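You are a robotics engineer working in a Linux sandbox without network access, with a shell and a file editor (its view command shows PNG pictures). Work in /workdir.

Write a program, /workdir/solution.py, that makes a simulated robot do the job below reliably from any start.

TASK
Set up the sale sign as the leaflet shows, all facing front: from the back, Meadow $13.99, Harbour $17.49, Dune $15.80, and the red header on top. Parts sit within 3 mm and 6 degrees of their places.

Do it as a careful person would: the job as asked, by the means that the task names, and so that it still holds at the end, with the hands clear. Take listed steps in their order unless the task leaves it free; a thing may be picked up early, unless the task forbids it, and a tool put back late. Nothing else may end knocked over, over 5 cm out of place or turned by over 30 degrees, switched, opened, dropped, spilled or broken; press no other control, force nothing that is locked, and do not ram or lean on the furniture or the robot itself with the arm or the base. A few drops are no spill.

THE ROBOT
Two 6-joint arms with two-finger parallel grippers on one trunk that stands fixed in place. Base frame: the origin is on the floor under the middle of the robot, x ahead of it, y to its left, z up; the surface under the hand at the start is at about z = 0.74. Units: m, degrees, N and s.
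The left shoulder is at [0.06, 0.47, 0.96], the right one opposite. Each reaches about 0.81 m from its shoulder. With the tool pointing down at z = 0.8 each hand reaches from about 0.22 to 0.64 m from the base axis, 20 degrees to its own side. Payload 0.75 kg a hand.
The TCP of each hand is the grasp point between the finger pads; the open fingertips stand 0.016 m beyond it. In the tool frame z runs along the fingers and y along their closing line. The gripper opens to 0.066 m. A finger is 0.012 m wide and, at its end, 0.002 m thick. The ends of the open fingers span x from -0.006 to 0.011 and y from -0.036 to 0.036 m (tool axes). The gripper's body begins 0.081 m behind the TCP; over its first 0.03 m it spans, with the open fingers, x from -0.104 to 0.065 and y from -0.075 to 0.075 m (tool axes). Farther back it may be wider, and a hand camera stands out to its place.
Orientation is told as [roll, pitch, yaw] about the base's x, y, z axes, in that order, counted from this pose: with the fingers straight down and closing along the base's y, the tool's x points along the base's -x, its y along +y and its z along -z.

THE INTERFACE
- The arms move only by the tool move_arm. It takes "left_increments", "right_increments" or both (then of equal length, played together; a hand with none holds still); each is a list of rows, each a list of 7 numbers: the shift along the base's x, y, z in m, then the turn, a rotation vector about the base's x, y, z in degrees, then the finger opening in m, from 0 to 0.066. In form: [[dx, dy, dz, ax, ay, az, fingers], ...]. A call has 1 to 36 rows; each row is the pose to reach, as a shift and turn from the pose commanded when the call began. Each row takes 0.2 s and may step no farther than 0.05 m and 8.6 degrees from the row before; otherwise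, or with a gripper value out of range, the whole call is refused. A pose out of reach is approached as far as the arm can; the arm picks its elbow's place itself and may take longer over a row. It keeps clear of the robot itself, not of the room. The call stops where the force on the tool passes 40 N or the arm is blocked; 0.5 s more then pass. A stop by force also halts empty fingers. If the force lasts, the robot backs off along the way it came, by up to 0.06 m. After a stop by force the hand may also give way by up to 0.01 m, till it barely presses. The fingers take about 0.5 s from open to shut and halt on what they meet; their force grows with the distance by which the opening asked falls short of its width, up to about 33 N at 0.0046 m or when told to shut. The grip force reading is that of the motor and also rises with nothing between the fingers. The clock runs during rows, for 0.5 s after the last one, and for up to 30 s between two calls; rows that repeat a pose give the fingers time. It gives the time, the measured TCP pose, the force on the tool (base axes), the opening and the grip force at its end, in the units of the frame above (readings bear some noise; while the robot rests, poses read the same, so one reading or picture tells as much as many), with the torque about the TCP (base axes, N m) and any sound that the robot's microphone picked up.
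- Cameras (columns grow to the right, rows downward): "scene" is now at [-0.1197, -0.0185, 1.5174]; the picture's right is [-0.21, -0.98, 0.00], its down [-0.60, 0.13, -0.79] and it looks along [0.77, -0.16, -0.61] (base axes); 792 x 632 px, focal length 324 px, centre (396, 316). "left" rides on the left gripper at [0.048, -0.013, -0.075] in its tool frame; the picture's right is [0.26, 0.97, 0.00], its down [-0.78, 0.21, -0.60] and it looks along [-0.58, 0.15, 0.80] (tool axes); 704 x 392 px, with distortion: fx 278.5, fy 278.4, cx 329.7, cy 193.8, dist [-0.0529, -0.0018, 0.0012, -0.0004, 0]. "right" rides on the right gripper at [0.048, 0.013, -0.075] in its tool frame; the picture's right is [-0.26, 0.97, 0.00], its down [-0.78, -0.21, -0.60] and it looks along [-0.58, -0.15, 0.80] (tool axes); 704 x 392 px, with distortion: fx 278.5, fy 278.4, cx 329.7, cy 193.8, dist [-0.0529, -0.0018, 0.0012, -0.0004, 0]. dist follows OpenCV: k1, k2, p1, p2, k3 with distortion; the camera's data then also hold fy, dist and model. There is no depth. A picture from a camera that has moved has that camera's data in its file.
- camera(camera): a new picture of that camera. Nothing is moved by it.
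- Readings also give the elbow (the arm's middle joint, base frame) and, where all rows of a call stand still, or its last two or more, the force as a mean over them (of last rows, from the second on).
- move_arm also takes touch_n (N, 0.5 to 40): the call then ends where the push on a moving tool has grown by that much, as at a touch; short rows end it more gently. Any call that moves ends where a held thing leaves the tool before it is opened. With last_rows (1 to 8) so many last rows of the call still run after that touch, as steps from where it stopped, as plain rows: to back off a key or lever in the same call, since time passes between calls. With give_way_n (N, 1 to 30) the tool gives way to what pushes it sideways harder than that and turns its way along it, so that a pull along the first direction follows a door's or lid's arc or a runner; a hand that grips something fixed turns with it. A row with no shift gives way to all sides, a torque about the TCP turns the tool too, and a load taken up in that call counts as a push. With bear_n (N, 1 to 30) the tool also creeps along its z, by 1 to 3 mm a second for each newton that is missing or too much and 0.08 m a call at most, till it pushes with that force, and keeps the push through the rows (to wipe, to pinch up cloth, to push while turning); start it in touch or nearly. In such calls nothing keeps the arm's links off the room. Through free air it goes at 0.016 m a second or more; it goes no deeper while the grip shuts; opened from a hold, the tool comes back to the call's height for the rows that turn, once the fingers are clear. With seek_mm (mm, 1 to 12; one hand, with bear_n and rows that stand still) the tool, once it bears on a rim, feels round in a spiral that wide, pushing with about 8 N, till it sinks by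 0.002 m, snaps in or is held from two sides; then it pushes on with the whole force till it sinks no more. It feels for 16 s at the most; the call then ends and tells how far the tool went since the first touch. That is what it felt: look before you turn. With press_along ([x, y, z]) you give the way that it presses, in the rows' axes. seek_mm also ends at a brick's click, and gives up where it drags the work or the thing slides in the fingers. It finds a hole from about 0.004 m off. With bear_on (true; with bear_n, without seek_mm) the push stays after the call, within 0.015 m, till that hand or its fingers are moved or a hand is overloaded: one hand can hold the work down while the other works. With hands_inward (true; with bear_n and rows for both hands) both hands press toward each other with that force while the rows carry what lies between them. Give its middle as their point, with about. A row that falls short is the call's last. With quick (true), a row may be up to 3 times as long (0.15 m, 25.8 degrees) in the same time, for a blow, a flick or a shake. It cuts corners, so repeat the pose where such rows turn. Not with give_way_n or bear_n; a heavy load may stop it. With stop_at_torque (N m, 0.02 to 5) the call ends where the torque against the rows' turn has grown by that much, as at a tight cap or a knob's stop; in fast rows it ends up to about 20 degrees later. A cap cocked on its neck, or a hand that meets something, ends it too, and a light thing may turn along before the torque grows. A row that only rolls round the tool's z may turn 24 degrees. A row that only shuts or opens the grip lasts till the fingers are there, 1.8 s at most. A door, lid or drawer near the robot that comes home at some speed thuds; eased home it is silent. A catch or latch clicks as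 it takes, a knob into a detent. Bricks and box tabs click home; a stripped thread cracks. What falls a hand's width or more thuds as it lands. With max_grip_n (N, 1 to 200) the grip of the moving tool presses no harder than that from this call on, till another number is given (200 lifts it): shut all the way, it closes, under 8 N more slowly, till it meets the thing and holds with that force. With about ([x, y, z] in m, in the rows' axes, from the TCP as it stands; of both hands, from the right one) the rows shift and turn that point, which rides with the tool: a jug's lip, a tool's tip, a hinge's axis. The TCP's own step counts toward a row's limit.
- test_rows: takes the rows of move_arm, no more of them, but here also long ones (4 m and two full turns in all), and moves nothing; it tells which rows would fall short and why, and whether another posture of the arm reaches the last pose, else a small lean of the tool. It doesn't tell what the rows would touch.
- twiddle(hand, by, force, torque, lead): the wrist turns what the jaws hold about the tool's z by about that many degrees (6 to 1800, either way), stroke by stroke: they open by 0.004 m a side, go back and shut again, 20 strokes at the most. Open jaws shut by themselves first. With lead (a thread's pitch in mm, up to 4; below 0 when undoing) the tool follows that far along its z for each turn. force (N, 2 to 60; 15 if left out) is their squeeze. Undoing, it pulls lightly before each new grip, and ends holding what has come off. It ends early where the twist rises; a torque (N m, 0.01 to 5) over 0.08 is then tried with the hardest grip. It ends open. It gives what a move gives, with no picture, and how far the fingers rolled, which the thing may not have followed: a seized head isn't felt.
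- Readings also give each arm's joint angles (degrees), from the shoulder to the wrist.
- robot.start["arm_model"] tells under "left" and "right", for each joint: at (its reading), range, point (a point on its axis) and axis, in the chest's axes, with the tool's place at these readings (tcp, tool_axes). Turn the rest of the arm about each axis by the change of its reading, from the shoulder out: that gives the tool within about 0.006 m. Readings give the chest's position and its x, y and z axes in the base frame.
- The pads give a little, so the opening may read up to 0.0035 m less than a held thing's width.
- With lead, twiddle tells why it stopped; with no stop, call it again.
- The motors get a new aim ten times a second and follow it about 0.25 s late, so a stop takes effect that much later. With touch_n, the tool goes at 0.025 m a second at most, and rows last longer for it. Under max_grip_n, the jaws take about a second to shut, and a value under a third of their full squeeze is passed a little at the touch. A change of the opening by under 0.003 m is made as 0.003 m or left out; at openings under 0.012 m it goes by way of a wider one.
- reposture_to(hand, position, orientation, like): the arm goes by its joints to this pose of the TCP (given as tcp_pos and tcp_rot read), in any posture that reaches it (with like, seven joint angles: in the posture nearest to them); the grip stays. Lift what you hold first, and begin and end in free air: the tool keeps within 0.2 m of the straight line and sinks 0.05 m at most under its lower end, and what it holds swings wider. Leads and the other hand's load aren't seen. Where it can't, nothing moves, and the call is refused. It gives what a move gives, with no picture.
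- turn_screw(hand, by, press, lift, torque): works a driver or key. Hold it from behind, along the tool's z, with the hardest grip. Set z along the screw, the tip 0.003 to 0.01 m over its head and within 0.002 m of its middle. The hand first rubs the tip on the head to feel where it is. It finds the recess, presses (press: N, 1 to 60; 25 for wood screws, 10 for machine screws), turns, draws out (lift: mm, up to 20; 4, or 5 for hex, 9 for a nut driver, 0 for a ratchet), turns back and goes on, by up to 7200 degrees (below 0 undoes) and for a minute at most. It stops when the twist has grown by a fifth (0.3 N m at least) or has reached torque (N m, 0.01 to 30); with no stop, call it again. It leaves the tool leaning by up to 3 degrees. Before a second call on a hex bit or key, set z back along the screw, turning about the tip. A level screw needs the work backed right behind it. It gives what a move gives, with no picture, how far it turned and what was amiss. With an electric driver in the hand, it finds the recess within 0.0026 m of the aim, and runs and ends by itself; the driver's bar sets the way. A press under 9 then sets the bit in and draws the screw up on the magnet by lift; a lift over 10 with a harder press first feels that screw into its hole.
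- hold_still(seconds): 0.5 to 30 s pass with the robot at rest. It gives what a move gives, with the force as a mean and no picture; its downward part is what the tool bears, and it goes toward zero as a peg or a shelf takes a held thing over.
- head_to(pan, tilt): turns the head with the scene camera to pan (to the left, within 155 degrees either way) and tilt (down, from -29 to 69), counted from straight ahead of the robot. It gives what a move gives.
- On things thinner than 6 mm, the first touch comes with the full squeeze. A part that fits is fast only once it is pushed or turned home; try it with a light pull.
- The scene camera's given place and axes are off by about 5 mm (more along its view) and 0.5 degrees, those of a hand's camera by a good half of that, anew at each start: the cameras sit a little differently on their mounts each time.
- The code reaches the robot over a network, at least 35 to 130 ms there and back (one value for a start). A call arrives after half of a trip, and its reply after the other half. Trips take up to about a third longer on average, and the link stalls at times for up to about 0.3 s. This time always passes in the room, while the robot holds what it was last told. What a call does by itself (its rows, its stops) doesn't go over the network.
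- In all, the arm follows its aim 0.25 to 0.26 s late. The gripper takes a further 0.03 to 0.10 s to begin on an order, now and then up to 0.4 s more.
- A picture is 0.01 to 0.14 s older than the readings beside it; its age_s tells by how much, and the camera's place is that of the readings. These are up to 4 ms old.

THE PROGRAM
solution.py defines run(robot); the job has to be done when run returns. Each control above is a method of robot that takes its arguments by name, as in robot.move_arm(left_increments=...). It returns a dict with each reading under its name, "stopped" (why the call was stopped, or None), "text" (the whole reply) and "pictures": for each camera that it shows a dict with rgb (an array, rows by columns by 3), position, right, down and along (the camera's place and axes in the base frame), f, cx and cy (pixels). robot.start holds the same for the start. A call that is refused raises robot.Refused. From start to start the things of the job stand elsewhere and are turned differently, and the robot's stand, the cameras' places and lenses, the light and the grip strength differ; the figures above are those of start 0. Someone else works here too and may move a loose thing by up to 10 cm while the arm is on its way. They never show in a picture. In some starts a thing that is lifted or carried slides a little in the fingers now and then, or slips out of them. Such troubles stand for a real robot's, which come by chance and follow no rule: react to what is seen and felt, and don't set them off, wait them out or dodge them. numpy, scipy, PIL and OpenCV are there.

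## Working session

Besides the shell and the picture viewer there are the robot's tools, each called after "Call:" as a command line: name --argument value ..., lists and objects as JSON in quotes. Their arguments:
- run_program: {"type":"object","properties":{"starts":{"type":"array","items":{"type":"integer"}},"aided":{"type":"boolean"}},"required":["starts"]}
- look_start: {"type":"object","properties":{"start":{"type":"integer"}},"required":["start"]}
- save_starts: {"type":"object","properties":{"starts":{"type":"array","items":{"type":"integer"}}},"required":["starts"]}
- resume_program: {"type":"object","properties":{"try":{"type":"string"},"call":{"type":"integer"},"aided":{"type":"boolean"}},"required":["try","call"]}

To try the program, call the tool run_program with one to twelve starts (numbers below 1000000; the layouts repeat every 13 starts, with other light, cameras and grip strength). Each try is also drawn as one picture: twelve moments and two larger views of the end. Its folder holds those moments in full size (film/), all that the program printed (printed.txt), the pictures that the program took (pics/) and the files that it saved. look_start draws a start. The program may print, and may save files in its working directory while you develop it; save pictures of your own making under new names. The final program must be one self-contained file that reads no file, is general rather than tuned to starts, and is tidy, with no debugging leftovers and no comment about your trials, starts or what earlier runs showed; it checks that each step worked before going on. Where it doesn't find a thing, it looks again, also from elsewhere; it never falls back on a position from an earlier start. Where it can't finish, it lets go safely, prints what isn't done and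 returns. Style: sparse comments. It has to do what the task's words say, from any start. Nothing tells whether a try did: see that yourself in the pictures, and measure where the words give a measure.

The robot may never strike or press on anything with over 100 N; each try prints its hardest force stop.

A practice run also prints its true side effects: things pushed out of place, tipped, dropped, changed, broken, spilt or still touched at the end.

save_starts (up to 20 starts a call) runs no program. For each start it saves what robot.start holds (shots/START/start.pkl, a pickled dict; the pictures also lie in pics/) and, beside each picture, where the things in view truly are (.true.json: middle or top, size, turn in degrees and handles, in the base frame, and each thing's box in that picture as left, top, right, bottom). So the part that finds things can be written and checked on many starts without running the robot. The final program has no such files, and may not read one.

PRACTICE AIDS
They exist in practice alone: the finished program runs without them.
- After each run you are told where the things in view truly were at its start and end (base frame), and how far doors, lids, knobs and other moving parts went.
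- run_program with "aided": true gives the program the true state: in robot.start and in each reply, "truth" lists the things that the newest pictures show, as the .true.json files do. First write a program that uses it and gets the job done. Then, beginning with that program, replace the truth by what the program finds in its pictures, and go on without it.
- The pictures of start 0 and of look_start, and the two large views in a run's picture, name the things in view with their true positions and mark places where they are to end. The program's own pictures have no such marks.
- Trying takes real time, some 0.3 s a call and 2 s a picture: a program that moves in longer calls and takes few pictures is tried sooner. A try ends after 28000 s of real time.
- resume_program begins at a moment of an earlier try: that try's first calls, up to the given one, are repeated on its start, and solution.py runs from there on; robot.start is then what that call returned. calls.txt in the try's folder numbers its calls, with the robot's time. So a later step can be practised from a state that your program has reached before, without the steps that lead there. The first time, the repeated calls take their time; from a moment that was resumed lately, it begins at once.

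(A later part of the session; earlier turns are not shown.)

Call:
run_program --starts '[52,53,54,55,56,57,58,59,60,61,62,63]'

```text
start 52: the program ran to its end; ended at 884 s after 532 calls; force stops 0; side effects: none; picture: runs/027_start52/film.png
truly, at the start (base frame, m): dune style block middle [0.421, -0.331, 0.754], turned -61.0 degrees; harbour style block middle [0.571, -0.4, 0.754], turned -98.0 degrees; meadow style block middle [0.609, -0.319, 0.754], turned -92.0 degrees; number one cube middle [0.552, 0.139, 0.754], turned -109.0 degrees; number five cube middle [0.699, 0.145, 0.754], turned -67.0 degrees; number eight cube middle [0.639, 0.069, 0.754], turned -117.0 degrees; number zero cube middle [0.504, -0.292, 0.754], turned -84.0 degrees; number one cube middle [0.497, -0.465, 0.754], turned -65.0 degrees; number seven cube middle [0.545, 0.079, 0.754], turned -82.0 degrees; number four cube middle [0.638, 0.156, 0.754], turned -106.0 degrees; number nine cube middle [0.387, 0.057, 0.754], turned -120.0 degrees; number one cube middle [0.415, 0.232, 0.754], turned -61.0 degrees; number three cube middle [0.615, 0.296, 0.754], turned -89.0 degrees; number nine cube middle [0.48, 0.073, 0.754], turned -124.0 degrees; number nine cube middle [0.545, 0.296, 0.754], turned -120.0 degrees; sale header middle [0.677, -0.387, 0.781], turned -95.0 degrees
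truly, at the end (base frame, m): dune style block middle [0.504, -0.027, 0.767], turned -90.0 degrees; harbour style block middle [0.57, -0.026, 0.779], turned -90.0 degrees; meadow style block middle [0.636, -0.026, 0.791], turned -89.0 degrees; number one cube middle [0.503, -0.099, 0.767], turned -90.0 degrees; number five cube middle [0.504, -0.13, 0.767], turned -90.0 degrees; number eight cube middle [0.504, -0.173, 0.767], turned -90.0 degrees; number zero cube middle [0.504, -0.205, 0.767], turned -90.0 degrees; number one cube middle [0.636, -0.097, 0.791], turned -90.0 degrees; number seven cube middle [0.57, -0.13, 0.779], turned -90.0 degrees; number four cube middle [0.57, -0.173, 0.779], turned -90.0 degrees; number nine cube middle [0.635, -0.171, 0.791], turned -90.0 degrees; number one cube middle [0.57, -0.098, 0.779], turned -90.0 degrees; number three cube middle [0.635, -0.131, 0.791], turned -90.0 degrees; number nine cube middle [0.636, -0.205, 0.791], turned -90.0 degrees; number nine cube middle [0.57, -0.204, 0.779], turned -91.0 degrees; sale header middle [0.682, -0.11, 0.819], turned -90.0 degrees
Trouble: the 7 is not gripped well.
Trouble: the 7 is not where it was, or can't be reached.
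The sign is set up.
cpu 74

start 53: the program ran to its end; ended at 1095 s after 601 calls; force stops 0; side effects: none; picture: runs/027_start53/film.png
truly, at the start (base frame, m): dune style block middle [0.434, -0.341, 0.754], turned -97.0 degrees; harbour style block middle [0.577, -0.417, 0.754], turned -101.0 degrees; meadow style block middle [0.597, -0.342, 0.754], turned -91.0 degrees; number one cube middle [0.659, 0.16, 0.754], turned -103.0 degrees; number five cube middle [0.675, 0.096, 0.754], turned -70.0 degrees; number eight cube middle [0.609, 0.051, 0.754], turned -92.0 degrees; number zero cube middle [0.545, -0.273, 0.754], turned -66.0 degrees; number one cube middle [0.353, -0.384, 0.754], turned -104.0 degrees; number seven cube middle [0.415, -0.033, 0.754], turned -97.0 degrees; number four cube middle [0.562, 0.144, 0.754], turned -96.0 degrees; number nine cube middle [0.426, 0.025, 0.754], turned -125.0 degrees; number one cube middle [0.444, 0.267, 0.754], turned -126.0 degrees; number three cube middle [0.601, 0.254, 0.754], turned -126.0 degrees; number nine cube middle [0.425, 0.177, 0.754], turned -62.0 degrees; number nine cube middle [0.664, 0.307, 0.754], turned -97.0 degrees; sale header middle [0.696, -0.377, 0.781], turned -58.0 degrees
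truly, at the end (base frame, m): dune style block middle [0.503, -0.027, 0.767], turned -90.0 degrees; harbour style block middle [0.57, -0.027, 0.779], turned -91.0 degrees; meadow style block middle [0.636, -0.026, 0.791], turned -90.0 degrees; number one cube middle [0.504, -0.098, 0.767], turned -90.0 degrees; number five cube middle [0.503, -0.13, 0.767], turned -90.0 degrees; number eight cube middle [0.503, -0.172, 0.767], turned -90.0 degrees; number zero cube middle [0.502, -0.205, 0.767], turned -90.0 degrees; number one cube middle [0.569, -0.099, 0.779], turned -90.0 degrees; number seven cube middle [0.569, -0.13, 0.779], turned -90.0 degrees; number four cube middle [0.569, -0.173, 0.779], turned -90.0 degrees; number nine cube middle [0.635, -0.205, 0.791], turned -91.0 degrees; number one cube middle [0.636, -0.098, 0.791], turned -90.0 degrees; number three cube middle [0.635, -0.131, 0.791], turned -90.0 degrees; number nine cube middle [0.635, -0.173, 0.791], turned -90.0 degrees; number nine cube middle [0.568, -0.205, 0.779], turned -90.0 degrees; sale header middle [0.682, -0.11, 0.819], turned -90.0 degrees
Trouble: the 5 is not where it was, or can't be reached.
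Trouble: the 5 is not where it was, or can't be reached.
Trouble: the 5 is not where it was, or can't be reached.
Trouble: the 5 is not where it was, or can't be reached.
Trouble: the 5 is not where it was, or can't be reached.
The sign is set up.
cpu 85

start 54: the program ran to its end; ended at 1575 s after 865 calls; force stops 1, the hardest at 40 N; side effects: none; picture: runs/027_start54/film.png
truly, at the start (base frame, m): dune style block middle [0.377, -0.024, 0.754], turned -65.0 degrees; harbour style block middle [0.579, -0.249, 0.754], turned -81.0 degrees; meadow style block middle [0.594, -0.107, 0.754], turned -79.0 degrees; number one cube middle [0.526, 0.357, 0.754], turned -95.0 degrees; number five cube middle [0.659, 0.404, 0.754], turned -86.0 degrees; number eight cube middle [0.613, 0.266, 0.754], turned -75.0 degrees; number zero cube middle [0.519, -0.117, 0.754], turned -61.0 degrees; number one cube middle [0.379, -0.095, 0.754], turned -115.0 degrees; number seven cube middle [0.547, 0.311, 0.754], turned -102.0 degrees; number four cube middle [0.664, 0.306, 0.754], turned -91.0 degrees; number nine cube middle [0.452, 0.256, 0.754], turned -74.0 degrees; number one cube middle [0.559, 0.517, 0.754], turned -100.0 degrees; number three cube middle [0.719, 0.385, 0.754], turned -92.0 degrees; number nine cube middle [0.427, 0.389, 0.754], turned -85.0 degrees; number nine cube middle [0.476, 0.452, 0.754], turned -105.0 degrees; sale header middle [0.667, -0.182, 0.781], turned -97.0 degrees
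truly, at the end (base frame, m): dune style block middle [0.504, 0.176, 0.767], turned -91.0 degrees; harbour style block middle [0.57, 0.175, 0.779], turned -91.0 degrees; meadow style block middle [0.636, 0.175, 0.791], turned -91.0 degrees; number one cube middle [0.503, 0.104, 0.767], turned -90.0 degrees; number five cube middle [0.502, 0.072, 0.767], turned -91.0 degrees; number eight cube middle [0.502, 0.03, 0.767], turned -90.0 degrees; number zero cube middle [0.501, -0.003, 0.767], turned -91.0 degrees; number one cube middle [0.634, 0.103, 0.791], turned -91.0 degrees; number seven cube middle [0.569, 0.07, 0.779], turned -91.0 degrees; number four cube middle [0.568, 0.03, 0.779], turned -91.0 degrees; number nine cube middle [0.634, -0.004, 0.791], turned -90.0 degrees; number one cube middle [0.569, 0.104, 0.779], turned -91.0 degrees; number three cube middle [0.635, 0.07, 0.791], turned -91.0 degrees; number nine cube middle [0.568, -0.004, 0.779], turned -91.0 degrees; number nine cube middle [0.633, 0.029, 0.791], turned -91.0 degrees; sale header middle [0.681, 0.09, 0.819], turned -91.0 degrees
Trouble: stopped in row 2 (left hand): the force on the tool passed its limit at 40 N (the readings are from after the stop); the commanded pose is now the measured one.
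Trouble: the 9 is not where it was, or can't be reached.
Trouble: stopped in row 5 (left hand): the held thing left the tool; the commanded pose is now the measured one.
Trouble: the harbour has left the fingers.
Trouble: the harbour is not gripped well.
Trouble: the harbour is not where it was, or can't be reached.
The sign is set up.
cpu 177

start 55: the program ran to its end; ended at 970 s after 584 calls; force stops 0; side effects: none; picture: runs/027_start55/film.png
truly, at the start (base frame, m): dune style block middle [0.483, -0.293, 0.754], turned -125.0 degrees; harbour style block middle [0.542, -0.42, 0.754], turned -72.0 degrees; meadow style block middle [0.608, -0.289, 0.754], turned -92.0 degrees; number one cube middle [0.418, 0.044, 0.754], turned -70.0 degrees; number five cube middle [0.665, 0.224, 0.754], turned -66.0 degrees; number eight cube middle [0.69, 0.093, 0.754], turned -46.0 degrees; number zero cube middle [0.418, -0.288, 0.754], turned -86.0 degrees; number one cube middle [0.394, -0.354, 0.754], turned -71.0 degrees; number seven cube middle [0.604, 0.069, 0.754], turned -103.0 degrees; number four cube middle [0.533, 0.104, 0.754], turned -84.0 degrees; number nine cube middle [0.534, 0.05, 0.754], turned -97.0 degrees; number one cube middle [0.408, 0.255, 0.754], turned -118.0 degrees; number three cube middle [0.599, 0.312, 0.754], turned -107.0 degrees; number nine cube middle [0.417, 0.157, 0.754], turned -83.0 degrees; number nine cube middle [0.593, 0.162, 0.754], turned -100.0 degrees; sale header middle [0.675, -0.393, 0.781], turned -97.0 degrees
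truly, at the end (base frame, m): dune style block middle [0.505, -0.025, 0.767], turned -89.0 degrees; harbour style block middle [0.571, -0.025, 0.779], turned -90.0 degrees; meadow style block middle [0.637, -0.025, 0.791], turned -89.0 degrees; number one cube middle [0.638, -0.096, 0.791], turned -90.0 degrees; number five cube middle [0.506, -0.129, 0.767], turned -90.0 degrees; number eight cube middle [0.506, -0.171, 0.767], turned -90.0 degrees; number zero cube middle [0.506, -0.203, 0.767], turned -90.0 degrees; number one cube middle [0.572, -0.097, 0.779], turned -90.0 degrees; number seven cube middle [0.571, -0.129, 0.779], turned -90.0 degrees; number four cube middle [0.571, -0.171, 0.779], turned -89.0 degrees; number nine cube middle [0.572, -0.203, 0.779], turned -90.0 degrees; number one cube middle [0.506, -0.096, 0.767], turned -89.0 degrees; number three cube middle [0.637, -0.129, 0.791], turned -90.0 degrees; number nine cube middle [0.639, -0.17, 0.791], turned -90.0 degrees; number nine cube middle [0.638, -0.203, 0.791], turned -90.0 degrees; sale header middle [0.684, -0.109, 0.819], turned -90.0 degrees
Trouble: the 9 is not where it was, or can't be reached.
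The sign is set up.
cpu 80

start 56: the program ran to its end; ended at 1005 s after 571 calls; force stops 0; side effects: none; picture: runs/027_start56/film.png
truly, at the start (base frame, m): dune style block middle [0.349, -0.208, 0.754], turned -67.0 degrees; harbour style block middle [0.563, -0.459, 0.754], turned -86.0 degrees; meadow style block middle [0.608, -0.313, 0.754], turned -83.0 degrees; number one cube middle [0.411, 0.021, 0.754], turned -131.0 degrees; number five cube middle [0.659, 0.154, 0.754], turned -98.0 degrees; number eight cube middle [0.662, 0.096, 0.754], turned -70.0 degrees; number zero cube middle [0.533, -0.274, 0.754], turned -82.0 degrees; number one cube middle [0.386, -0.361, 0.754], turned -122.0 degrees; number seven cube middle [0.545, 0.123, 0.754], turned -100.0 degrees; number four cube middle [0.565, 0.054, 0.754], turned -108.0 degrees; number nine cube middle [0.487, 0.086, 0.754], turned -82.0 degrees; number one cube middle [0.369, 0.172, 0.754], turned -110.0 degrees; number three cube middle [0.479, 0.287, 0.754], turned -58.0 degrees; number nine cube middle [0.405, 0.121, 0.754], turned -120.0 degrees; number nine cube middle [0.638, 0.307, 0.754], turned -74.0 degrees; sale header middle [0.676, -0.389, 0.781], turned -101.0 degrees
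truly, at the end (base frame, m): dune style block middle [0.504, -0.026, 0.767], turned -90.0 degrees; harbour style block middle [0.57, -0.026, 0.779], turned -89.0 degrees; meadow style block middle [0.636, -0.025, 0.791], turned -90.0 degrees; number one cube middle [0.57, -0.098, 0.779], turned -90.0 degrees; number five cube middle [0.503, -0.131, 0.767], turned -90.0 degrees; number eight cube middle [0.504, -0.172, 0.767], turned -90.0 degrees; number zero cube middle [0.504, -0.205, 0.767], turned -90.0 degrees; number one cube middle [0.636, -0.097, 0.791], turned -90.0 degrees; number seven cube middle [0.57, -0.13, 0.779], turned -89.0 degrees; number four cube middle [0.57, -0.172, 0.779], turned -90.0 degrees; number nine cube middle [0.636, -0.172, 0.791], turned -89.0 degrees; number one cube middle [0.504, -0.098, 0.767], turned -90.0 degrees; number three cube middle [0.635, -0.13, 0.791], turned -90.0 degrees; number nine cube middle [0.636, -0.204, 0.791], turned -90.0 degrees; number nine cube middle [0.57, -0.204, 0.779], turned -90.0 degrees; sale header middle [0.682, -0.11, 0.819], turned -90.0 degrees
Trouble: the 3 is not gripped well.
Trouble: the 3 is not where it was, or can't be reached.
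The sign is set up.
cpu 82

start 57: the program ran to its end; ended at 1008 s after 579 calls; force stops 0; side effects: none; picture: runs/027_start57/film.png
truly, at the start (base frame, m): dune style block middle [0.391, -0.204, 0.754], turned -81.0 degrees; harbour style block middle [0.428, -0.404, 0.754], turned -93.0 degrees; meadow style block middle [0.597, -0.337, 0.754], turned -76.0 degrees; number one cube middle [0.423, 0.093, 0.754], turned -126.0 degrees; number five cube middle [0.729, 0.188, 0.754], turned -56.0 degrees; number eight cube middle [0.632, 0.053, 0.754], turned -70.0 degrees; number zero cube middle [0.444, -0.312, 0.754], turned -120.0 degrees; number one cube middle [0.521, -0.384, 0.754], turned -93.0 degrees; number seven cube middle [0.537, 0.08, 0.754], turned -57.0 degrees; number four cube middle [0.56, 0.139, 0.754], turned -134.0 degrees; number nine cube middle [0.613, 0.139, 0.754], turned -107.0 degrees; number one cube middle [0.424, 0.15, 0.754], turned -65.0 degrees; number three cube middle [0.608, 0.235, 0.754], turned -108.0 degrees; number nine cube middle [0.452, 0.211, 0.754], turned -85.0 degrees; number nine cube middle [0.54, 0.298, 0.754], turned -57.0 degrees; sale header middle [0.674, -0.381, 0.781], turned -91.0 degrees
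truly, at the end (base frame, m): dune style block middle [0.504, -0.026, 0.767], turned -90.0 degrees; harbour style block middle [0.57, -0.026, 0.779], turned -91.0 degrees; meadow style block middle [0.636, -0.026, 0.791], turned -90.0 degrees; number one cube middle [0.504, -0.099, 0.767], turned -90.0 degrees; number five cube middle [0.504, -0.131, 0.767], turned -90.0 degrees; number eight cube middle [0.504, -0.173, 0.767], turned -90.0 degrees; number zero cube middle [0.504, -0.205, 0.767], turned -90.0 degrees; number one cube middle [0.57, -0.097, 0.779], turned -90.0 degrees; number seven cube middle [0.57, -0.129, 0.779], turned -90.0 degrees; number four cube middle [0.571, -0.172, 0.779], turned -90.0 degrees; number nine cube middle [0.57, -0.204, 0.779], turned -90.0 degrees; number one cube middle [0.636, -0.098, 0.791], turned -92.0 degrees; number three cube middle [0.636, -0.13, 0.791], turned -90.0 degrees; number nine cube middle [0.637, -0.171, 0.791], turned -90.0 degrees; number nine cube middle [0.636, -0.204, 0.791], turned -89.0 degrees; sale header middle [0.683, -0.109, 0.819], turned -90.0 degrees
The sign is set up.
cpu 79

start 58: the program ran to its end; ended at 1061 s after 608 calls; force stops 0; side effects: none; picture: runs/027_start58/film.png
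truly, at the start (base frame, m): dune style block middle [0.42, -0.262, 0.754], turned -78.0 degrees; harbour style block middle [0.491, -0.322, 0.754], turned -105.0 degrees; meadow style block middle [0.589, -0.315, 0.754], turned -95.0 degrees; number one cube middle [0.432, 0.082, 0.754], turned -105.0 degrees; number five cube middle [0.699, 0.128, 0.754], turned -66.0 degrees; number eight cube middle [0.652, 0.072, 0.754], turned -95.0 degrees; number zero cube middle [0.545, -0.344, 0.754], turned -96.0 degrees; number one cube middle [0.523, -0.455, 0.754], turned -129.0 degrees; number seven cube middle [0.607, 0.084, 0.754], turned -99.0 degrees; number four cube middle [0.544, 0.118, 0.754], turned -78.0 degrees; number nine cube middle [0.439, 0.007, 0.754], turned -90.0 degrees; number one cube middle [0.399, 0.141, 0.754], turned -51.0 degrees; number three cube middle [0.682, 0.184, 0.754], turned -119.0 degrees; number nine cube middle [0.374, 0.087, 0.754], turned -85.0 degrees; number nine cube middle [0.497, 0.186, 0.754], turned -92.0 degrees; sale header middle [0.676, -0.393, 0.781], turned -89.0 degrees
truly, at the end (base frame, m): dune style block middle [0.505, -0.026, 0.767], turned -90.0 degrees; harbour style block middle [0.57, -0.026, 0.779], turned -90.0 degrees; meadow style block middle [0.637, -0.026, 0.791], turned -91.0 degrees; number one cube middle [0.57, -0.098, 0.779], turned -90.0 degrees; number five cube middle [0.505, -0.129, 0.767], turned -90.0 degrees; number eight cube middle [0.504, -0.172, 0.767], turned -90.0 degrees; number zero cube middle [0.504, -0.204, 0.767], turned -90.0 degrees; number one cube middle [0.637, -0.097, 0.791], turned -90.0 degrees; number seven cube middle [0.57, -0.13, 0.779], turned -90.0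 degrees; number four cube middle [0.57, -0.172, 0.779], turned -90.0 degrees; number nine cube middle [0.636, -0.172, 0.791], turned -89.0 degrees; number one cube middle [0.505, -0.098, 0.767], turned -90.0 degrees; number three cube middle [0.636, -0.13, 0.791], turned -90.0 degrees; number nine cube middle [0.636, -0.203, 0.791], turned -89.0 degrees; number nine cube middle [0.57, -0.204, 0.779], turned -90.0 degrees; sale header middle [0.683, -0.11, 0.819], turned -90.0 degrees
Trouble: the 8 is not where it was, or can't be reached.
The sign is set up.
cpu 80

start 59: the program ran to its end; ended at 1077 s after 626 calls; force stops 0; side effects: none; picture: runs/027_start59/film.png
truly, at the start (base frame, m): dune style block middle [0.443, -0.303, 0.754], turned -92.0 degrees; harbour style block middle [0.529, -0.423, 0.754], turned -98.0 degrees; meadow style block middle [0.602, -0.361, 0.754], turned -77.0 degrees; number one cube middle [0.413, 0.063, 0.754], turned -109.0 degrees; number five cube middle [0.674, 0.238, 0.754], turned -51.0 degrees; number eight cube middle [0.67, 0.094, 0.754], turned -76.0 degrees; number zero cube middle [0.536, -0.324, 0.754], turned -105.0 degrees; number one cube middle [0.428, -0.409, 0.754], turned -103.0 degrees; number seven cube middle [0.543, 0.059, 0.754], turned -103.0 degrees; number four cube middle [0.654, 0.172, 0.754], turned -96.0 degrees; number nine cube middle [0.562, 0.145, 0.754], turned -118.0 degrees; number one cube middle [0.565, 0.312, 0.754], turned -80.0 degrees; number three cube middle [0.617, 0.308, 0.754], turned -80.0 degrees; number nine cube middle [0.459, 0.219, 0.754], turned -83.0 degrees; number nine cube middle [0.594, 0.213, 0.754], turned -87.0 degrees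; sale header middle [0.701, -0.373, 0.781], turned -84.0 degrees
truly, at the end (base frame, m): dune style block middle [0.504, -0.027, 0.767], turned -90.0 degrees; harbour style block middle [0.57, -0.026, 0.779], turned -89.0 degrees; meadow style block middle [0.636, -0.026, 0.791], turned -90.0 degrees; number one cube middle [0.57, -0.098, 0.779], turned -90.0 degrees; number five cube middle [0.504, -0.13, 0.767], turned -90.0 degrees; number eight cube middle [0.504, -0.173, 0.767], turned -90.0 degrees; number zero cube middle [0.504, -0.205, 0.767], turned -90.0 degrees; number one cube middle [0.637, -0.097, 0.791], turned -90.0 degrees; number seven cube middle [0.571, -0.13, 0.779], turned -90.0 degrees; number four cube middle [0.571, -0.172, 0.779], turned -90.0 degrees; number nine cube middle [0.57, -0.204, 0.779], turned -90.0 degrees; number one cube middle [0.504, -0.098, 0.767], turned -90.0 degrees; number three cube middle [0.636, -0.13, 0.791], turned -90.0 degrees; number nine cube middle [0.637, -0.171, 0.791], turned -90.0 degrees; number nine cube middle [0.637, -0.204, 0.791], turned -90.0 degrees; sale header middle [0.68, -0.11, 0.819], turned -90.0 degrees
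Trouble: the 3 is not where it was, or can't be reached.
The sign is set up.
cpu 89

start 60: the program ran to its end; ended at 1004 s after 587 calls; force stops 0; side effects: none; picture: runs/027_start60/film.png
truly, at the start (base frame, m): dune style block middle [0.419, -0.303, 0.754], turned -115.0 degrees; harbour style block middle [0.594, -0.456, 0.754], turned -93.0 degrees; meadow style block middle [0.601, -0.29, 0.754], turned -81.0 degrees; number one cube middle [0.436, 0.013, 0.754], turned -109.0 degrees; number five cube middle [0.684, 0.133, 0.754], turned -120.0 degrees; number eight cube middle [0.633, 0.089, 0.754], turned -64.0 degrees; number zero cube middle [0.511, -0.279, 0.754], turned -66.0 degrees; number one cube middle [0.597, -0.364, 0.754], turned -124.0 degrees; number seven cube middle [0.536, 0.084, 0.754], turned -113.0 degrees; number four cube middle [0.594, 0.152, 0.754], turned -122.0 degrees; number nine cube middle [0.443, 0.068, 0.754], turned -82.0 degrees; number one cube middle [0.347, 0.244, 0.754], turned -117.0 degrees; number three cube middle [0.477, 0.269, 0.754], turned -55.0 degrees; number nine cube middle [0.391, 0.177, 0.754], turned -82.0 degrees; number nine cube middle [0.613, 0.314, 0.754], turned -109.0 degrees; sale header middle [0.664, -0.351, 0.781], turned -87.0 degrees
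truly, at the end (base frame, m): dune style block middle [0.504, -0.026, 0.767], turned -90.0 degrees; harbour style block middle [0.57, -0.026, 0.779], turned -90.0 degrees; meadow style block middle [0.636, -0.025, 0.791], turned -90.0 degrees; number one cube middle [0.57, -0.097, 0.779], turned -90.0 degrees; number five cube middle [0.504, -0.13, 0.767], turned -90.0 degrees; number eight cube middle [0.504, -0.172, 0.767], turned -90.0 degrees; number zero cube middle [0.504, -0.204, 0.767], turned -90.0 degrees; number one cube middle [0.637, -0.097, 0.791], turned -90.0 degrees; number seven cube middle [0.57, -0.13, 0.779], turned -90.0 degrees; number four cube middle [0.57, -0.172, 0.779], turned -90.0 degrees; number nine cube middle [0.637, -0.171, 0.791], turned -90.0 degrees; number one cube middle [0.505, -0.097, 0.767], turned -90.0 degrees; number three cube middle [0.636, -0.13, 0.791], turned -90.0 degrees; number nine cube middle [0.637, -0.204, 0.791], turned -90.0 degrees; number nine cube middle [0.571, -0.204, 0.779], turned -90.0 degrees; sale header middle [0.683, -0.11, 0.819], turned -90.0 degrees
The sign is set up.
cpu 81

start 61: the program ran to its end; ended at 1004 s after 562 calls; force stops 0; side effects: none; picture: runs/027_start61/film.png
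truly, at the start (base frame, m): dune style block middle [0.357, -0.251, 0.754], turned -86.0 degrees; harbour style block middle [0.421, -0.391, 0.754], turned -99.0 degrees; meadow style block middle [0.603, -0.345, 0.754], turned -100.0 degrees; number one cube middle [0.427, 0.106, 0.754], turned -76.0 degrees; number five cube middle [0.727, 0.206, 0.754], turned -79.0 degrees; number eight cube middle [0.622, 0.091, 0.754], turned -95.0 degrees; number zero cube middle [0.478, -0.337, 0.754], turned -73.0 degrees; number one cube middle [0.61, -0.437, 0.754], turned -63.0 degrees; number seven cube middle [0.561, 0.051, 0.754], turned -94.0 degrees; number four cube middle [0.574, 0.113, 0.754], turned -95.0 degrees; number nine cube middle [0.37, -0.021, 0.754], turned -85.0 degrees; number one cube middle [0.35, 0.214, 0.754], turned -71.0 degrees; number three cube middle [0.632, 0.291, 0.754], turned -78.0 degrees; number nine cube middle [0.481, 0.238, 0.754], turned -116.0 degrees; number nine cube middle [0.574, 0.285, 0.754], turned -63.0 degrees; sale header middle [0.672, -0.369, 0.781], turned -94.0 degrees
truly, at the end (base frame, m): dune style block middle [0.504, -0.026, 0.767], turned -90.0 degrees; harbour style block middle [0.569, -0.026, 0.779], turned -90.0 degrees; meadow style block middle [0.636, -0.026, 0.791], turned -90.0 degrees; number one cube middle [0.57, -0.098, 0.779], turned -90.0 degrees; number five cube middle [0.505, -0.13, 0.767], turned -90.0 degrees; number eight cube middle [0.504, -0.172, 0.767], turned -90.0 degrees; number zero cube middle [0.504, -0.205, 0.767], turned -90.0 degrees; number one cube middle [0.637, -0.097, 0.791], turned -90.0 degrees; number seven cube middle [0.57, -0.13, 0.779], turned -91.0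 degrees; number four cube middle [0.57, -0.172, 0.779], turned -90.0 degrees; number nine cube middle [0.637, -0.171, 0.791], turned -90.0 degrees; number one cube middle [0.503, -0.099, 0.767], turned -90.0 degrees; number three cube middle [0.635, -0.13, 0.791], turned -90.0 degrees; number nine cube middle [0.57, -0.204, 0.779], turned -89.0 degrees; number nine cube middle [0.636, -0.204, 0.791], turned -90.0 degrees; sale header middle [0.682, -0.11, 0.819], turned -90.0 degrees
Trouble: the 3 is not where it was, or can't be reached.
Trouble: the 7 is not where it was, or can't be reached.
The sign is set up.
cpu 74

start 62: the program ran to its end; ended at 998 s after 553 calls; force stops 0; side effects: none; picture: runs/027_start62/film.png
truly, at the start (base frame, m): dune style block middle [0.444, -0.331, 0.754], turned -64.0 degrees; harbour style block middle [0.53, -0.403, 0.754], turned -85.0 degrees; meadow style block middle [0.641, -0.31, 0.754], turned -115.0 degrees; number one cube middle [0.428, 0.061, 0.754], turned -103.0 degrees; number five cube middle [0.532, 0.154, 0.754], turned -56.0 degrees; number eight cube middle [0.603, 0.071, 0.754], turned -108.0 degrees; number zero cube middle [0.558, -0.305, 0.754], turned -73.0 degrees; number one cube middle [0.48, -0.443, 0.754], turned -101.0 degrees; number seven cube middle [0.427, -0.034, 0.754], turned -119.0 degrees; number four cube middle [0.656, 0.178, 0.754], turned -77.0 degrees; number nine cube middle [0.505, 0.072, 0.754], turned -74.0 degrees; number one cube middle [0.383, 0.199, 0.754], turned -126.0 degrees; number three cube middle [0.644, 0.247, 0.754], turned -53.0 degrees; number nine cube middle [0.408, 0.121, 0.754], turned -107.0 degrees; number nine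 cube middle [0.454, 0.231, 0.754], turned -93.0 degrees; sale header middle [0.76, -0.383, 0.781], turned -117.0 degrees
truly, at the end (base frame, m): dune style block middle [0.504, -0.025, 0.767], turned -90.0 degrees; harbour style block middle [0.57, -0.025, 0.779], turned -89.0 degrees; meadow style block middle [0.636, -0.025, 0.791], turned -90.0 degrees; number one cube middle [0.571, -0.098, 0.779], turned -89.0 degrees; number five cube middle [0.505, -0.129, 0.767], turned -90.0 degrees; number eight cube middle [0.504, -0.172, 0.767], turned -90.0 degrees; number zero cube middle [0.504, -0.204, 0.767], turned -90.0 degrees; number one cube middle [0.637, -0.097, 0.791], turned -90.0 degrees; number seven cube middle [0.57, -0.13, 0.779], turned -90.0 degrees; number four cube middle [0.57, -0.172, 0.779], turned -90.0 degrees; number nine cube middle [0.57, -0.204, 0.779], turned -90.0 degrees; number one cube middle [0.505, -0.097, 0.767], turned -90.0 degrees; number three cube middle [0.636, -0.13, 0.791], turned -90.0 degrees; number nine cube middle [0.637, -0.171, 0.791], turned -90.0 degrees; number nine cube middle [0.636, -0.204, 0.791], turned -90.0 degrees; sale header middle [0.683, -0.11, 0.819], turned -90.0 degrees
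Trouble: stopped in row 5 (right hand): the held thing left the tool; the commanded pose is now the measured one.
Trouble: the harbour has left the fingers.
Trouble: stopped in row 12 (right hand): the held thing left the tool; the commanded pose is now the measured one.
Trouble: the harbour has left the fingers.
The sign is set up.
cpu 76

start 63: the program ran to its end; ended at 907 s after 544 calls; force stops 0; side effects: none; picture: runs/027_start63/film.png
truly, at the start (base frame, m): dune style block middle [0.371, -0.199, 0.754], turned -124.0 degrees; harbour style block middle [0.472, -0.324, 0.754], turned -57.0 degrees; meadow style block middle [0.633, -0.293, 0.754], turned -62.0 degrees; number one cube middle [0.41, 0.09, 0.754], turned -89.0 degrees; number five cube middle [0.657, 0.095, 0.754], turned -87.0 degrees; number eight cube middle [0.597, 0.069, 0.754], turned -101.0 degrees; number zero cube middle [0.545, -0.315, 0.754], turned -67.0 degrees; number one cube middle [0.402, -0.393, 0.754], turned -126.0 degrees; number seven cube middle [0.541, 0.129, 0.754], turned -86.0 degrees; number four cube middle [0.633, 0.154, 0.754], turned -98.0 degrees; number nine cube middle [0.481, 0.056, 0.754], turned -116.0 degrees; number one cube middle [0.535, 0.314, 0.754], turned -110.0 degrees; number three cube middle [0.595, 0.283, 0.754], turned -84.0 degrees; number nine cube middle [0.424, 0.22, 0.754], turned -71.0 degrees; number nine cube middle [0.478, 0.246, 0.754], turned -83.0 degrees; sale header middle [0.77, -0.363, 0.781], turned -71.0 degrees
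truly, at the end (base frame, m): dune style block middle [0.504, -0.026, 0.767], turned -90.0 degrees; harbour style block middle [0.57, -0.025, 0.779], turned -90.0 degrees; meadow style block middle [0.636, -0.026, 0.791], turned -91.0 degrees; number one cube middle [0.57, -0.098, 0.779], turned -90.0 degrees; number five cube middle [0.504, -0.13, 0.767], turned -90.0 degrees; number eight cube middle [0.504, -0.172, 0.767], turned -90.0 degrees; number zero cube middle [0.504, -0.204, 0.767], turned -90.0 degrees; number one cube middle [0.637, -0.097, 0.791], turned -90.0 degrees; number seven cube middle [0.57, -0.129, 0.779], turned -90.0 degrees; number four cube middle [0.57, -0.172, 0.779], turned -90.0 degrees; number nine cube middle [0.636, -0.203, 0.791], turned -91.0 degrees; number one cube middle [0.504, -0.098, 0.767], turned -91.0 degrees; number three cube middle [0.636, -0.13, 0.791], turned -90.0 degrees; number nine cube middle [0.636, -0.172, 0.791], turned -90.0 degrees; number nine cube middle [0.57, -0.204, 0.779], turned -90.0 degrees; sale header middle [0.683, -0.11, 0.819], turned -90.0 degrees
The sign is set up.
cpu 69
```

```bash
cd /workdir; python3 sm.py 027 | cut -c1-700 | grep -v "slip \[" ; echo; sed -n '/===== the header/,$p' runs/027_start59/log.txt | cut -c1-220
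```

```text
027_start52 ............ |meab@46 T..I...d. |1b@68 T..I...d. |3b@87 T..s..T..I...d. |9b@126 T..I...d. |9b@145 T..I...d. |harm@164 T..I...d. |1m@186 T..s..T..I...d. |7m@223 T..s..T.!T.!T..I...d. |4m@269 T..s..T..I...d. |9m@308 T..s..T..I...d. |dunf@345 T..I...d. |1f@363 T..s..T..I...d. |5f@399 T..xs..T..I...d. |8f@437 T..s..T..I...d. |0f@473 T..I...d. |H@491 V.T..I...dV.V. ?V.V.V.V.V.
     Trouble: the 7 is not gripped well.
     Trouble: the 7 is not where it was, or can't be reached.
027_start53 ................. |meab@60 T..I...d. |1b@81 T..s..T..I...d. |3b@120 T..s..T..I.....d. |9b@162 T..s..T..I...d. |9b@200 T..I...d. |harm@219 T..I...d. |1m@240 T..I...d. |7m@261 T..I...d. |4m@279 T..s..T..I...d. |9m@317 T..s..T..I...d. |dunf@355 T..I...d. |1f@376 T..s..T..I...d. |5f@413 T.!.T.!.T.!.T.!.T.!.T..sx.T..I...d. |8f@469 T..s..T..I...d. |0f@507 T..I...d. |H@527 V.T..s.B.V.T..I...dV.ST.V. ?V.V.V.V.
     Trouble: the 5 is not where it was, or can't be reached.
     Trouble: the 5 is not where it was, or can't be reached.
     Trouble: the 5 is not where it was, or can't be reached.
     Trouble: the 5 is not where it was, or can't be reached.
     Trouble: the 5 is not where it was, or can't be reached.
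027_start54 ............. |meab@48 T..s..T..I...d. |9b@84 T..I...d.V..................T...I!.T!................................T..I...............s... |9b@347 T..I...d. |3b@367 T..I...d. |1b@385 T..I...d. |harm@404 T..s..T..I!!.T.!T...s..T..I...d. |9m@482 T..I...d. |4m@503 T..I...d. |7m@524 T..I...d. |1m@542 T..I...d. |dunf@560 T..I...d. |0f@580 T..I...d. |8f@601 T..I...d. |5f@623 T..I...d. |1f@642 T..Ixx.d. |H@660 V.T..s.B.V.T..I...dV. ?V.V.V.V.V. |meab@717  |9b@717  |9b@717  |3b@717  |1b@717  |harm@717 T.xIx.xd.V.T.xIx.xd.V.T.xIxxxd.V.T.xIx.xd.V.T.xIx.xd. |9m@824  |4m@824  |7m@824  |1m@824  |dunf@824  |0f@824  |8f@824  |5f@824  |1f@824  |H@824  ?V.V.V.V.V. |meab@834  |9b@834  |9b@834  |3b@
     Trouble: stopped in row 2 (left hand): the force on the tool passed its limit at 40 N (the readings are from a
     Trouble: the 9 is not where it was, or can't be reached.
     Trouble: stopped in row 5 (left hand): the held thing left the tool; the commanded pose is now the measured on
     Trouble: the harbour has left the fingers.
     Trouble: the harbour is not gripped well.
     Trouble: the harbour is not where it was, or can't be reached.
027_start55 .............. |meab@50 T..I...d. |1b@73 T..I...d. |3b@93 T..s..T..I...d. |9b@134 T..s..T..I...d. |9b@172 T..s..T.!.T..s..T..I...d. |harm@233 T..I...d. |1m@252 T..I...d. |7m@270 T..s..T..I...d. |4m@307 T..s..T..I...d. |9m@344 T..s..T..I...d. |dunf@384 T..I...d. |1f@403 T..s..T..I...d. |5f@441 T..s..T..I...d. |8f@483 T...xsx.T..I...d. |0f@526 T..I...d. |H@546 V.T..I.....dV. ?V.V.V.V.
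     Trouble: the 9 is not where it was, or can't be reached.
027_start56 ............... |meab@56 T..I...d. |1b@77 T..I...d. |3b@97 T..s..T.!T.!..T..s..T..I...d. |9b@167 T..s..T..I...d. |9b@203 T..I...d. |harm@222 T..I...d. |1m@243 T..I...d. |7m@262 T..s..T..I...d. |4m@298 T..s..T..I...d. |9m@335 T..s..T..I...d. |dunf@372 T..I...d. |1f@393 T..s..T..I...d. |5f@430 T..s..T..I...d. |8f@468 T..sx.T..I...d. |0f@505 T..I...d. |H@524 V.T..I......dV. ?V.V.V.V.V.
     Trouble: the 3 is not gripped well.
     Trouble: the 3 is not where it was, or can't be reached.
027_start57 .............. |meab@52 T..I...d. |1b@73 T..s..T..I...d. |3b@110 T..s..T..I...d. |9b@146 T..s..T..I...d. |9b@182 T..s..T..I...d. |harm@219 T..I...d. |1m@242 T..I...d. |7m@264 T..s..T..I...d. |4m@305 T..s..T..I...d. |9m@344 T..s..T..I...d. |dunf@383 T..I...d. |1f@405 T..I...d. |5f@424 T...s..T..I...d. |8f@465 .T.xsx.T..I...d. |0f@508 T..I...d. |H@528 V.T..I...dV.ST.V. ?V.V.V.V.V.
027_start58 .............................. |meab@106 T..I...d. |1b@127 T..I...d. |3b@147 T..s..T..Is..T..Is..T..Is..T..I...d. |9b@228 T..I...d. |9b@246 T..I...d. |harm@265 T..I...d. |1m@287 T..I...d. |7m@306 T..s..T..I...d. |4m@342 T..s..T..I...d. |9m@381 T..s..T..I...d. |dunf@417 T..I.x.d. |1f@437 T..s..T..I...d. |5f@475 T..s..T..I...d. |8f@513 T.!T..s..T..I...d. |0f@554 T..I...d. |H@572 V.T..I...dV. ?V.V.V.V.
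     Trouble: the 8 is not where it was, or can't be reached.
027_start59 ............ |meab@46 T..I...d. |1b@67 T..I...d. |3b@88 T.!.T..s..T..I...d. |9b@128 T..s..T..I...d. |9b@165 T..s..T..I...d. |harm@202 T..I...d.V. |1m@222 T..I...d. |7m@240 T..s..T..I...d. |4m@279 T..s..T..I...d. |9m@316 T..s..T..I...d. |dunf@352 T..I...d. |1f@370 T..s..T..I...d. |5f@408 T..s..T..I...d. |8f@447 T.xs...................T..sx.T..sx.T..I...d. |0f@547 T..I...d. |H@565 V.T..I........dV.ST.V. ?V.V.V.V.V.
     Trouble: the 3 is not where it was, or can't be reached.
027_start60 ............................ |meab@98 T..I...d. |1b@120 T..I...d. |3b@138 T..s..T..I...d. |9b@174 T..s..T..I...d. |9b@210 T..s..T..I...d. |harm@248 T..I...d. |1m@268 T..I...d. |7m@286 T..s..T..I...d. |4m@323 T..s..T..I...d. |9m@359 T..s..T..I...d. |dunf@396 T..I...d. |1f@414 T..s..T..I...d. |5f@452 T..s..T..I...d. |8f@491 T..s..T..I...d. |0f@528 T..I...d. |H@548 V.T..I...dV. ?V.V.V.V.V.
027_start61 ................... |meab@68 T..I...d. |1b@88 T..I...d. |3b@108 T.!T..s..T..I...d. |9b@147 T..I...d. |9b@166 T..s..T..I...d. |harm@205 T..I...d. |1m@224 T..s..T..I...d. |7m@263 T.!T..s..T..I...d. |4m@303 T..s..T..I...d. |9m@340 T..s..T..I...d. |dunf@377 T..I...d. |1f@396 T..s..T..I...d. |5f@437 T..s..T..I...d. |8f@473 T..s..T..I...d. |0f@509 T..I...d. |H@527 V.T..I...dV. ?V.V.V.V.
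     Trouble: the 3 is not where it was, or can't be reached.
     Trouble: the 7 is not where it was, or can't be reached.
027_start62 ........... |meab@42 T..I...d. |1b@61 T..I...d. |3b@82 T..s..T..I...d. |9b@119 T..s..T..I...d. |9b@156 T..s..T..I...d. |harm@193 T.!!.T..I!!.T..s..T..I...d. |1m@254 T..I...d. |7m@272 T..I...d. |4m@292 T..s..T..I...d. |9m@330 T..s..T..I...d. |dunf@367 T.xI...d. |1f@385 T..s..T..I...d. |5f@423 T..s..T..I...d. |8f@461 T..s..T..I...d. |0f@498 T..I...d. |H@517 V.T..I...dV. ?V.V.V.V.V.
     Trouble: stopped in row 5 (right hand): the held thing left the tool; the commanded pose is now the measured o
     Trouble: the harbour has left the fingers.
     Trouble: stopped in row 12 (right hand): the held thing left the tool; the commanded pose is now the measured 
     Trouble: the harbour has left the fingers.
027_start63 ............ |meab@46 T..I...d. |1b@67 T..I...d. |3b@88 T..s..T..I...d. |9b@125 T..s..T..I...d. |9b@163 T..I...d. |harm@182 T..I...d. |1m@202 T..I...d. |7m@223 T..s..T..I...d. |4m@262 T..s..T..I...d. |9m@301 T..s..T..I...d. |dunf@338 T..I...d. |1f@357 T..s..T..I...d. |5f@394 T..s..T..I...d. |8f@432 T..s..T..I...d. |0f@470 T..I...d. |H@488 V.T..s.B.V.T..I...dV. ?V.V.V.V.V.

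===== the header c565
  -- view c565
L166 c567 r [hea 9 9 3] lean0.2 pitch-0.1 z783
  -- reach c567
L167 c569 r [hea] lean0.1 pitch-0.4 z786
L168 c576 r Hhea 0.94/0.89 G[  0.5 -88.7  23. ] y88.4 r2.8 t17.3 gap4.8 []
  -- insert c576
L169 c578 r S0.93/1540 Hhea 0.96/0.89 G[  0.2 -89.8  22.2] y88.4 r2.3 t19.1 gap4.8 [] off[ -8.2   1.1  31.5   0.4 -17.8  -1.4]
L170 c580 r S0.92/1500 Hhea 0.95/0.89 G[  0.  -90.3  22.5] y88.6 r2.1 t19.4 gap4.8 [] off[ -6.2   2.7  25.6   2.  -18.4  -0.4]
L171 c584 r S0.85/1355 Hhea 0.94/0.82 G[ -0.5 -91.7   9.2] y89.5 r-0.6 t27.3 gap4.8 [] off[ -9.2  -3.4  10.9  -7.2 -15.1  -2.2]
L172 c588 r S0.91/1651 Hhea 0.97/0.87 G[  0.  -90.4  19.8] y88.3 r1.8 t16.4 gap4.8 [] off[ -7.9   0.9  44.9  12.2 -16.9   1.9]
L173 c590 r S0.88/1330 Hhea 0.95/0.90 G[ -0.7 -92.1  11.1] y90.3 r0.3 t19.3 gap5.0 [] off[-18.6  -3.7   9.5  -1.1  -9.4  -3.1]
L174 c592 r S0.87/1529 Hhea 0.99/0.98 G[ -0.3 -90.8   9.8] y90.7 r0.0 t17.9 gap4.8 [] off[ -7.6  -1.1  39.8   3.3 -16.6  -0.6]
L175 c594 r S0.85/1227 Hhea 0.94/0.88 G[ -0.2 -90.1   9.1] y90.0 r0.5 t17.7 gap4.8 [] off[-11.4   0.3  15.    1.7 -16.4   0.4]
L176 c597 r S0.84/1154 Hhea 0.91/0.90 G[ -0.  -89.6   9.6] y89.8 r0.1 t19.7 gap4.8 [] off[-10.7  -0.9   4.8  -1.9 -17.2   0. ]
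  -- drop_in c598
  -- view c602
L177 c604 r S0.93/482 [hea] lean-2.9 pitch-0.4 z820 off[ 1.2 -0.6 -0.1  0.3  2.9  0.1]
  -- straighten c604
  -- reach c604
L178 c606 r S0.93/1341 [hea 1 4 5 9 7 1 3] lean-3.2 pitch-0.4 z822 off[ 0.6 -3.3  2.2 -0.1  3.1 -0.7]
  -- view c612
L179 c614 r S0.96/1739 [hea 4 5 9 0 1 9 9 3 8] lean5.3 pitch-0.3 z821 off[-4.3 -0.9 -0.   0.  -4.9 -0.3]
  -- inspect c614
  -- view c614
L180 c616 r S0.91/2093 [hea 4 5 9 1 9 9 1 3 8] lean4.9 pitch-0.4 z821 off[-4.6 -1.   0.2 -0.1 -4.6 -0.5]
  -- view c616
L181 c618 r S0.87/1686 [hea 1 4 1 9 7 har 3] lean-0.1 pitch-0.3 z817 off[-0.3  0.  -0.8 -0.  -0.   0. ]
  -- view c618
L182 c620 r S0.91/983 [hea mea 1 9 3] lean5.2 pitch-0.1 z818 off[-4.7 -0.3  0.5 -0.1 -4.7 -0.1]
  -- view c620
L183 c622 r S0.92/1931 [hea mea 5 dun har 2 1 8] lean0.1 pitch-0.7 z816 off[-0.5  0.2 -1.8 -0.5 -0.1 -0.1]
  -- view c622
L184 c624 r S0.94/2368 [hea 4 5 9 dun 0 9 9 1 3 8] lean0.4 pitch-0.4 z818 off[-0.4  0.1 -1.1 -0.3 -0.1 -1.7]
The sign is set up.
left off [ 1.3 -0.8  1.3 -2.5 -0.3  3. ] gain [0.2 0.3 0.2 0.2 0.3 0.1] shift [-0.7  2.8 -0.6]
right off [-2.1  0.1 -0.5  6.1  1.  -2.2] gain [0.1 0.3 0.2 0.  0.2 0. ] shift [-1.2  0.4 -0.9]
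stand [ 471.2 -106.8   -0.2]
hea(682,-108,818,-1) 1(570,-95,779,0) mea(636,-23,791,0) 4(570,-169,780,0) 5(504,-127,766,0) 9(634,-202,792,0) dun(504,-24,767,0) 0(503,-201,767,0) 1(636,-95,791,0) 9(636,-169,791,0) 2(480,144,754,3) 9(568,-202,780,0) 7(
cpu 89
```

```bash
cd /workdir; for s in 53 54 62 52 56; do echo "== $s"; grep -n -B4 -A1 "Trouble" runs/027_start$s/log.txt | cut -c1-150 | head -44; done
```

```text
== 53
175-L114 c413 r S0.93/1186 [1 7 1 1 3] off[ 0.  -0.3  1.6  1.6 -0.6 -0.3]
176-===== 5 in the front row c413
177-  -- reach c413
178-L115 c417 l [har]
179:Trouble: the 5 is not where it was, or can't be reached.
180-L116 c419 l S0.86/876 [2 har 3 8 5]
181-  -- reach c419
182-L117 c421 l [har]
183:Trouble: the 5 is not where it was, or can't be reached.
184-L118 c423 l [mea 5]
185-  -- reach c423
186-L119 c425 l [har]
187:Trouble: the 5 is not where it was, or can't be reached.
188-L120 c427 l [1 8 5]
189-  -- reach c427
190-L121 c429 l [har]
191:Trouble: the 5 is not where it was, or can't be reached.
192-L122 c431 l [mea 5]
193-  -- reach c431
194-L123 c433 l [har]
195:Trouble: the 5 is not where it was, or can't be reached.
196-L124 c435 l [1 8 5]
== 54
60-L47 c161 l S0.90/731 [hea mea 9] lean-0.1 pitch0.2 z781 off[  1.1   2.3   2.2 -16.4  -2.2  -0.4]
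61-L48 c163 l S0.89/644 [hea mea 9] lean0.1 pitch-0.1 z781 off[  0.4   2.2   2.6 -16.4  -1.8  -0.1]
62-L49 c169 l S0.80/239 H9 0.87/0.91 G[-5.9 -0.1  6.4] y-2.7 r2.3 t37.0 gap25.4 [hea] lean0.1 pitch-0.1 z780 off[ -1.4   2.3   6.2 -18.3  -5.1  -4.6]
63-  -- insert c169
64:Trouble: stopped in row 2 (left hand): the force on the tool passed its limit at 40 N (the readings are from after the stop); the commanded pose is
65-L50 c175 l S0.87/705 [hea mea 9] lean0.5 pitch-0.2 z781 off[  0.2   1.1   2.8 -25.1  -1.8  -0.4]
66-  -- reach c175
67:Trouble: the 9 is not where it was, or can't be reached.
68-L51 c177 l S0.91/1198 []
--
160-  -- reach c420
161-L125 c424 l [dun har]
162-L126 c430 l Hhar 0.88/0.89 G[-0.2 -0.5  0.8] y-89.4 r0.3 t5.1 gap24.8 [dun]
163-  -- insert c430
164:Trouble: stopped in row 5 (left hand): the held thing left the tool; the commanded pose is now the measured one.
165:Trouble: the harbour has left the fingers.
166-L127 c435 l [dun har?[0.60.8-0.]0.3]
167-  -- reach c435
168-L128 c437 l [har?[0.60.8-0.]0.6]
169:Trouble: the harbour is not gripped well.
170-  -- reach c444
--
394-===== 1 in the back row c834
395-===== harbour in the middle row c834
396-  -- reach c834
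397-L250 c836 l S0.95/1008 [hea mea 7 1 2 2] lean0.9 pitch0.2 z820
398:Trouble: the harbour is not where it was, or can't be reached.
399-L251 c838 l S0.91/2102 [hea mea 8 5 3 1 0 dun 1 2 1 har] lean0.8 pitch0.2 z820 off[  -0.5   -0.     0.8    3.8    1.3 -179.7]
== 62
79-L52 c193 r S0.81/936 [hea 9 3 9 1] lean0.0 pitch-0.2 z782 off[-0.8 -0.9  0.1  0.3 -1.4  0.3]
80-===== harbour in the middle row c193
81-  -- reach c193
82-L53 c195 r [dun har]
83:Trouble: stopped in row 5 (right hand): the held thing left the tool; the commanded pose is now the measured one.
84:Trouble: the harbour has left the fingers.
85-L54 c206 r [hea har] lean0.0 pitch-0.2 z780
86-  -- reach c206
87-L55 c208 r [hea dun har] lean-0.1 pitch-0.1 z779
88-L56 c215 r Hhar 0.86/0.92 G[ -0.2 -19.1   4.3] y89.5 r-0.4 t42.1 gap24.7 [hea dun] lean-0.3 pitch-0.0 z779
89-  -- insert c215
90:Trouble: stopped in row 12 (right hand): the held thing left the tool; the commanded pose is now the measured one.
91:Trouble: the harbour has left the fingers.
92-L57 c220 r S0.93/1789 [hea 9 3 9 1 0 har?[-0.90.50.]0.5] lean-0.3 pitch-0.3 z780
== 52
100-L64 c234 l H7 0.94/0.94 G[-0.4 -0.2 -0.2] y-0.2 r-0.4 t23.6 gap24.8 [2 1]
101-L65 c239 l S0.71/1697 [2 1 7]
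102-  -- reach c239
103-L66 c243 r S0.90/541 [1 7]
104:Trouble: the 7 is not gripped well.
105-  -- reach c249
106-L67 c251 r S0.93/523 [1 1 7]
107:Trouble: the 7 is not where it was, or can't be reached.
108-  -- reach c251
== 56
41-L29 c110 l H3 0.94/0.83 G[-0.1  0.8  0.9] y-89.8 r-1.0 t0.0 gap24.8 [9 9]
42-L30 c115 l [9 9 7 3]
43-  -- reach c115
44-L31 c119 r [9 9 1 1 3]
45:Trouble: the 3 is not gripped well.
46-  -- reach c124
47-L32 c126 r [9 9 1 1]
48:Trouble: the 3 is not where it was, or can't be reached.
49-L33 c128 r [1 1]
```

```bash
cd /workdir; cp -r src src_v6; cp core.py core_027.py; grep -h -B1 "left the tool" runs/02[3-7]*/log.txt | grep -v "^--" | cut -c1-110; echo; for d in runs/024_* runs/026_* runs/027_*; do echo -n "${d:5} "; sed -n '/-- drop_in/h; /===== the header/,$p' $d/log.txt | sed -n '/drop_in/,$p' | awk '/straighten/{printf " S"} /inspect/{printf " ?"} /drop_in/{printf " d"} /lean/ && !/Hhea/{match($0,/lean[-0-9.]+/); printf " %s", substr($0,RSTART+4,RLENGTH-4)} END{print ""}' | cut -c1-150; done
```

```text
  -- set_down c75
Trouble: stopped in row 9 (right hand): the held thing left the tool; the commanded pose is now the measured o
L20 c80 l [1 dun mea]
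Trouble: stopped in row 6 (left hand): the held thing left the tool; the commanded pose is now the measured on
  -- insert c430
Trouble: stopped in row 5 (left hand): the held thing left the tool; the commanded pose is now the measured on
L53 c195 r [dun har]
Trouble: stopped in row 5 (right hand): the held thing left the tool; the commanded pose is now the measured o
  -- insert c215
Trouble: stopped in row 12 (right hand): the held thing left the tool; the commanded pose is now the measured 

024_start40  d 1.8 ? 0.1 0.1 -0.4 -0.1 -0.1
024_start41  d 4.6 S 3.8 5.3 ? 5.0 1.3 -0.2 -0.2 4.9 0.9 4.4 ? -0.1 1.2 0.5 4.1 0.5 4.4 1.3 3.1 ? 4.4 -0.0
024_start42  d -3.4 S -4.6 0.4 ? 0.2 0.1 0.5 0.4 -0.1
024_start43  d 0.5 0.8 S 0.5 0.4 ? 0.2 0.1 -0.3 -0.2
024_start44  d 0.6 ? -0.1 0.1 -0.3
024_start45  d 0.5 ? 0.5 -0.2 0.1 0.0 0.5
024_start46  d -1.4 ? -1.3 0.3 -2.3 -0.1 -0.3
024_start47  d 1.0 ? 0.2 -0.1 0.1 -0.3
024_start48  d 1.1 ? 0.3 0.2 0.1 -0.1
024_start49  d -2.2 S -2.9 0.4 ? 0.1 0.0 0.1 -0.2 0.2
024_start50  d ? d ? ?
024_start51  d 0.8 ? 0.3 0.0 0.0 0.5 -0.1
026_start41  d -3.4 S -3.8 -1.6 -0.5 S 4.8 0.4 ? 0.5 -0.2
026_start43 
026_start44  d 0.7 ? 0.1 -0.3 0.2 0.4
026_start50  d 1.2 ? 0.5 0.3 0.6 0.1 -0.0 d 0.5 d -0.0 d 1.0 ? 0.2 0.1 0.6 0.1 -0.1
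027_start52  d 0.7 0.5 ? 0.1 0.3 -0.0 -1.1 0.1
027_start53  d 5.5 S 5.3 0.8 ? -0.9 0.9 0.2 -0.8
027_start54  d 0.7 ? 0.1 -0.0 0.3 0.4 0.4 0.9 0.7 d 0.8 0.4 1.2 0.8 d 0.8 0.3 1.0 0.4 d 0.7 0.4 0.9 0.9 d 0.8 0.2 1.0 1.1 d 0.9 ? 0.2 -0.1 0.2 0.3 0.3 0.9 0.8 0.1
027_start55  d 0.9 ? 0.6 0.7 0.8 -0.1
027_start56  d 1.2 ? 0.2 0.2 -0.7 0.0 -0.1
027_start57  d -2.9 S -3.2 0.0 ? 0.4 -0.1 0.2 0.3 0.1
027_start58  d 0.8 ? 0.3 0.3 0.3 -0.1
027_start59  d -2.9 S -3.2 5.3 ? 4.9 -0.1 5.2 0.1 0.4
027_start60  d 0.6 ? 0.5 0.3 0.4 -0.1 0.2
027_start61  d 0.8 ? 0.5 0.2 0.2 -0.3
027_start62  d 0.7 ? 0.2 -0.0 0.3 -0.2 0.2
027_start63  d 1.8 ? 1.1 1.0 0.1 0.3 -0.1
```

```bash
cd /workdir; python3 - <<'E'
import cv2,numpy as np
ims=[cv2.imread('runs/027_start59/L%03d.jpg'%n) for n in (177,179,181,184)]+[cv2.imread('runs/027_start53/L%03d.jpg'%n) for n in (115,116)]
cv2.imwrite('v/a.png',np.vstack([np.hstack(ims[i:i+2]) for i in (0,2,4)]))
E
```

```text
(no output)
```

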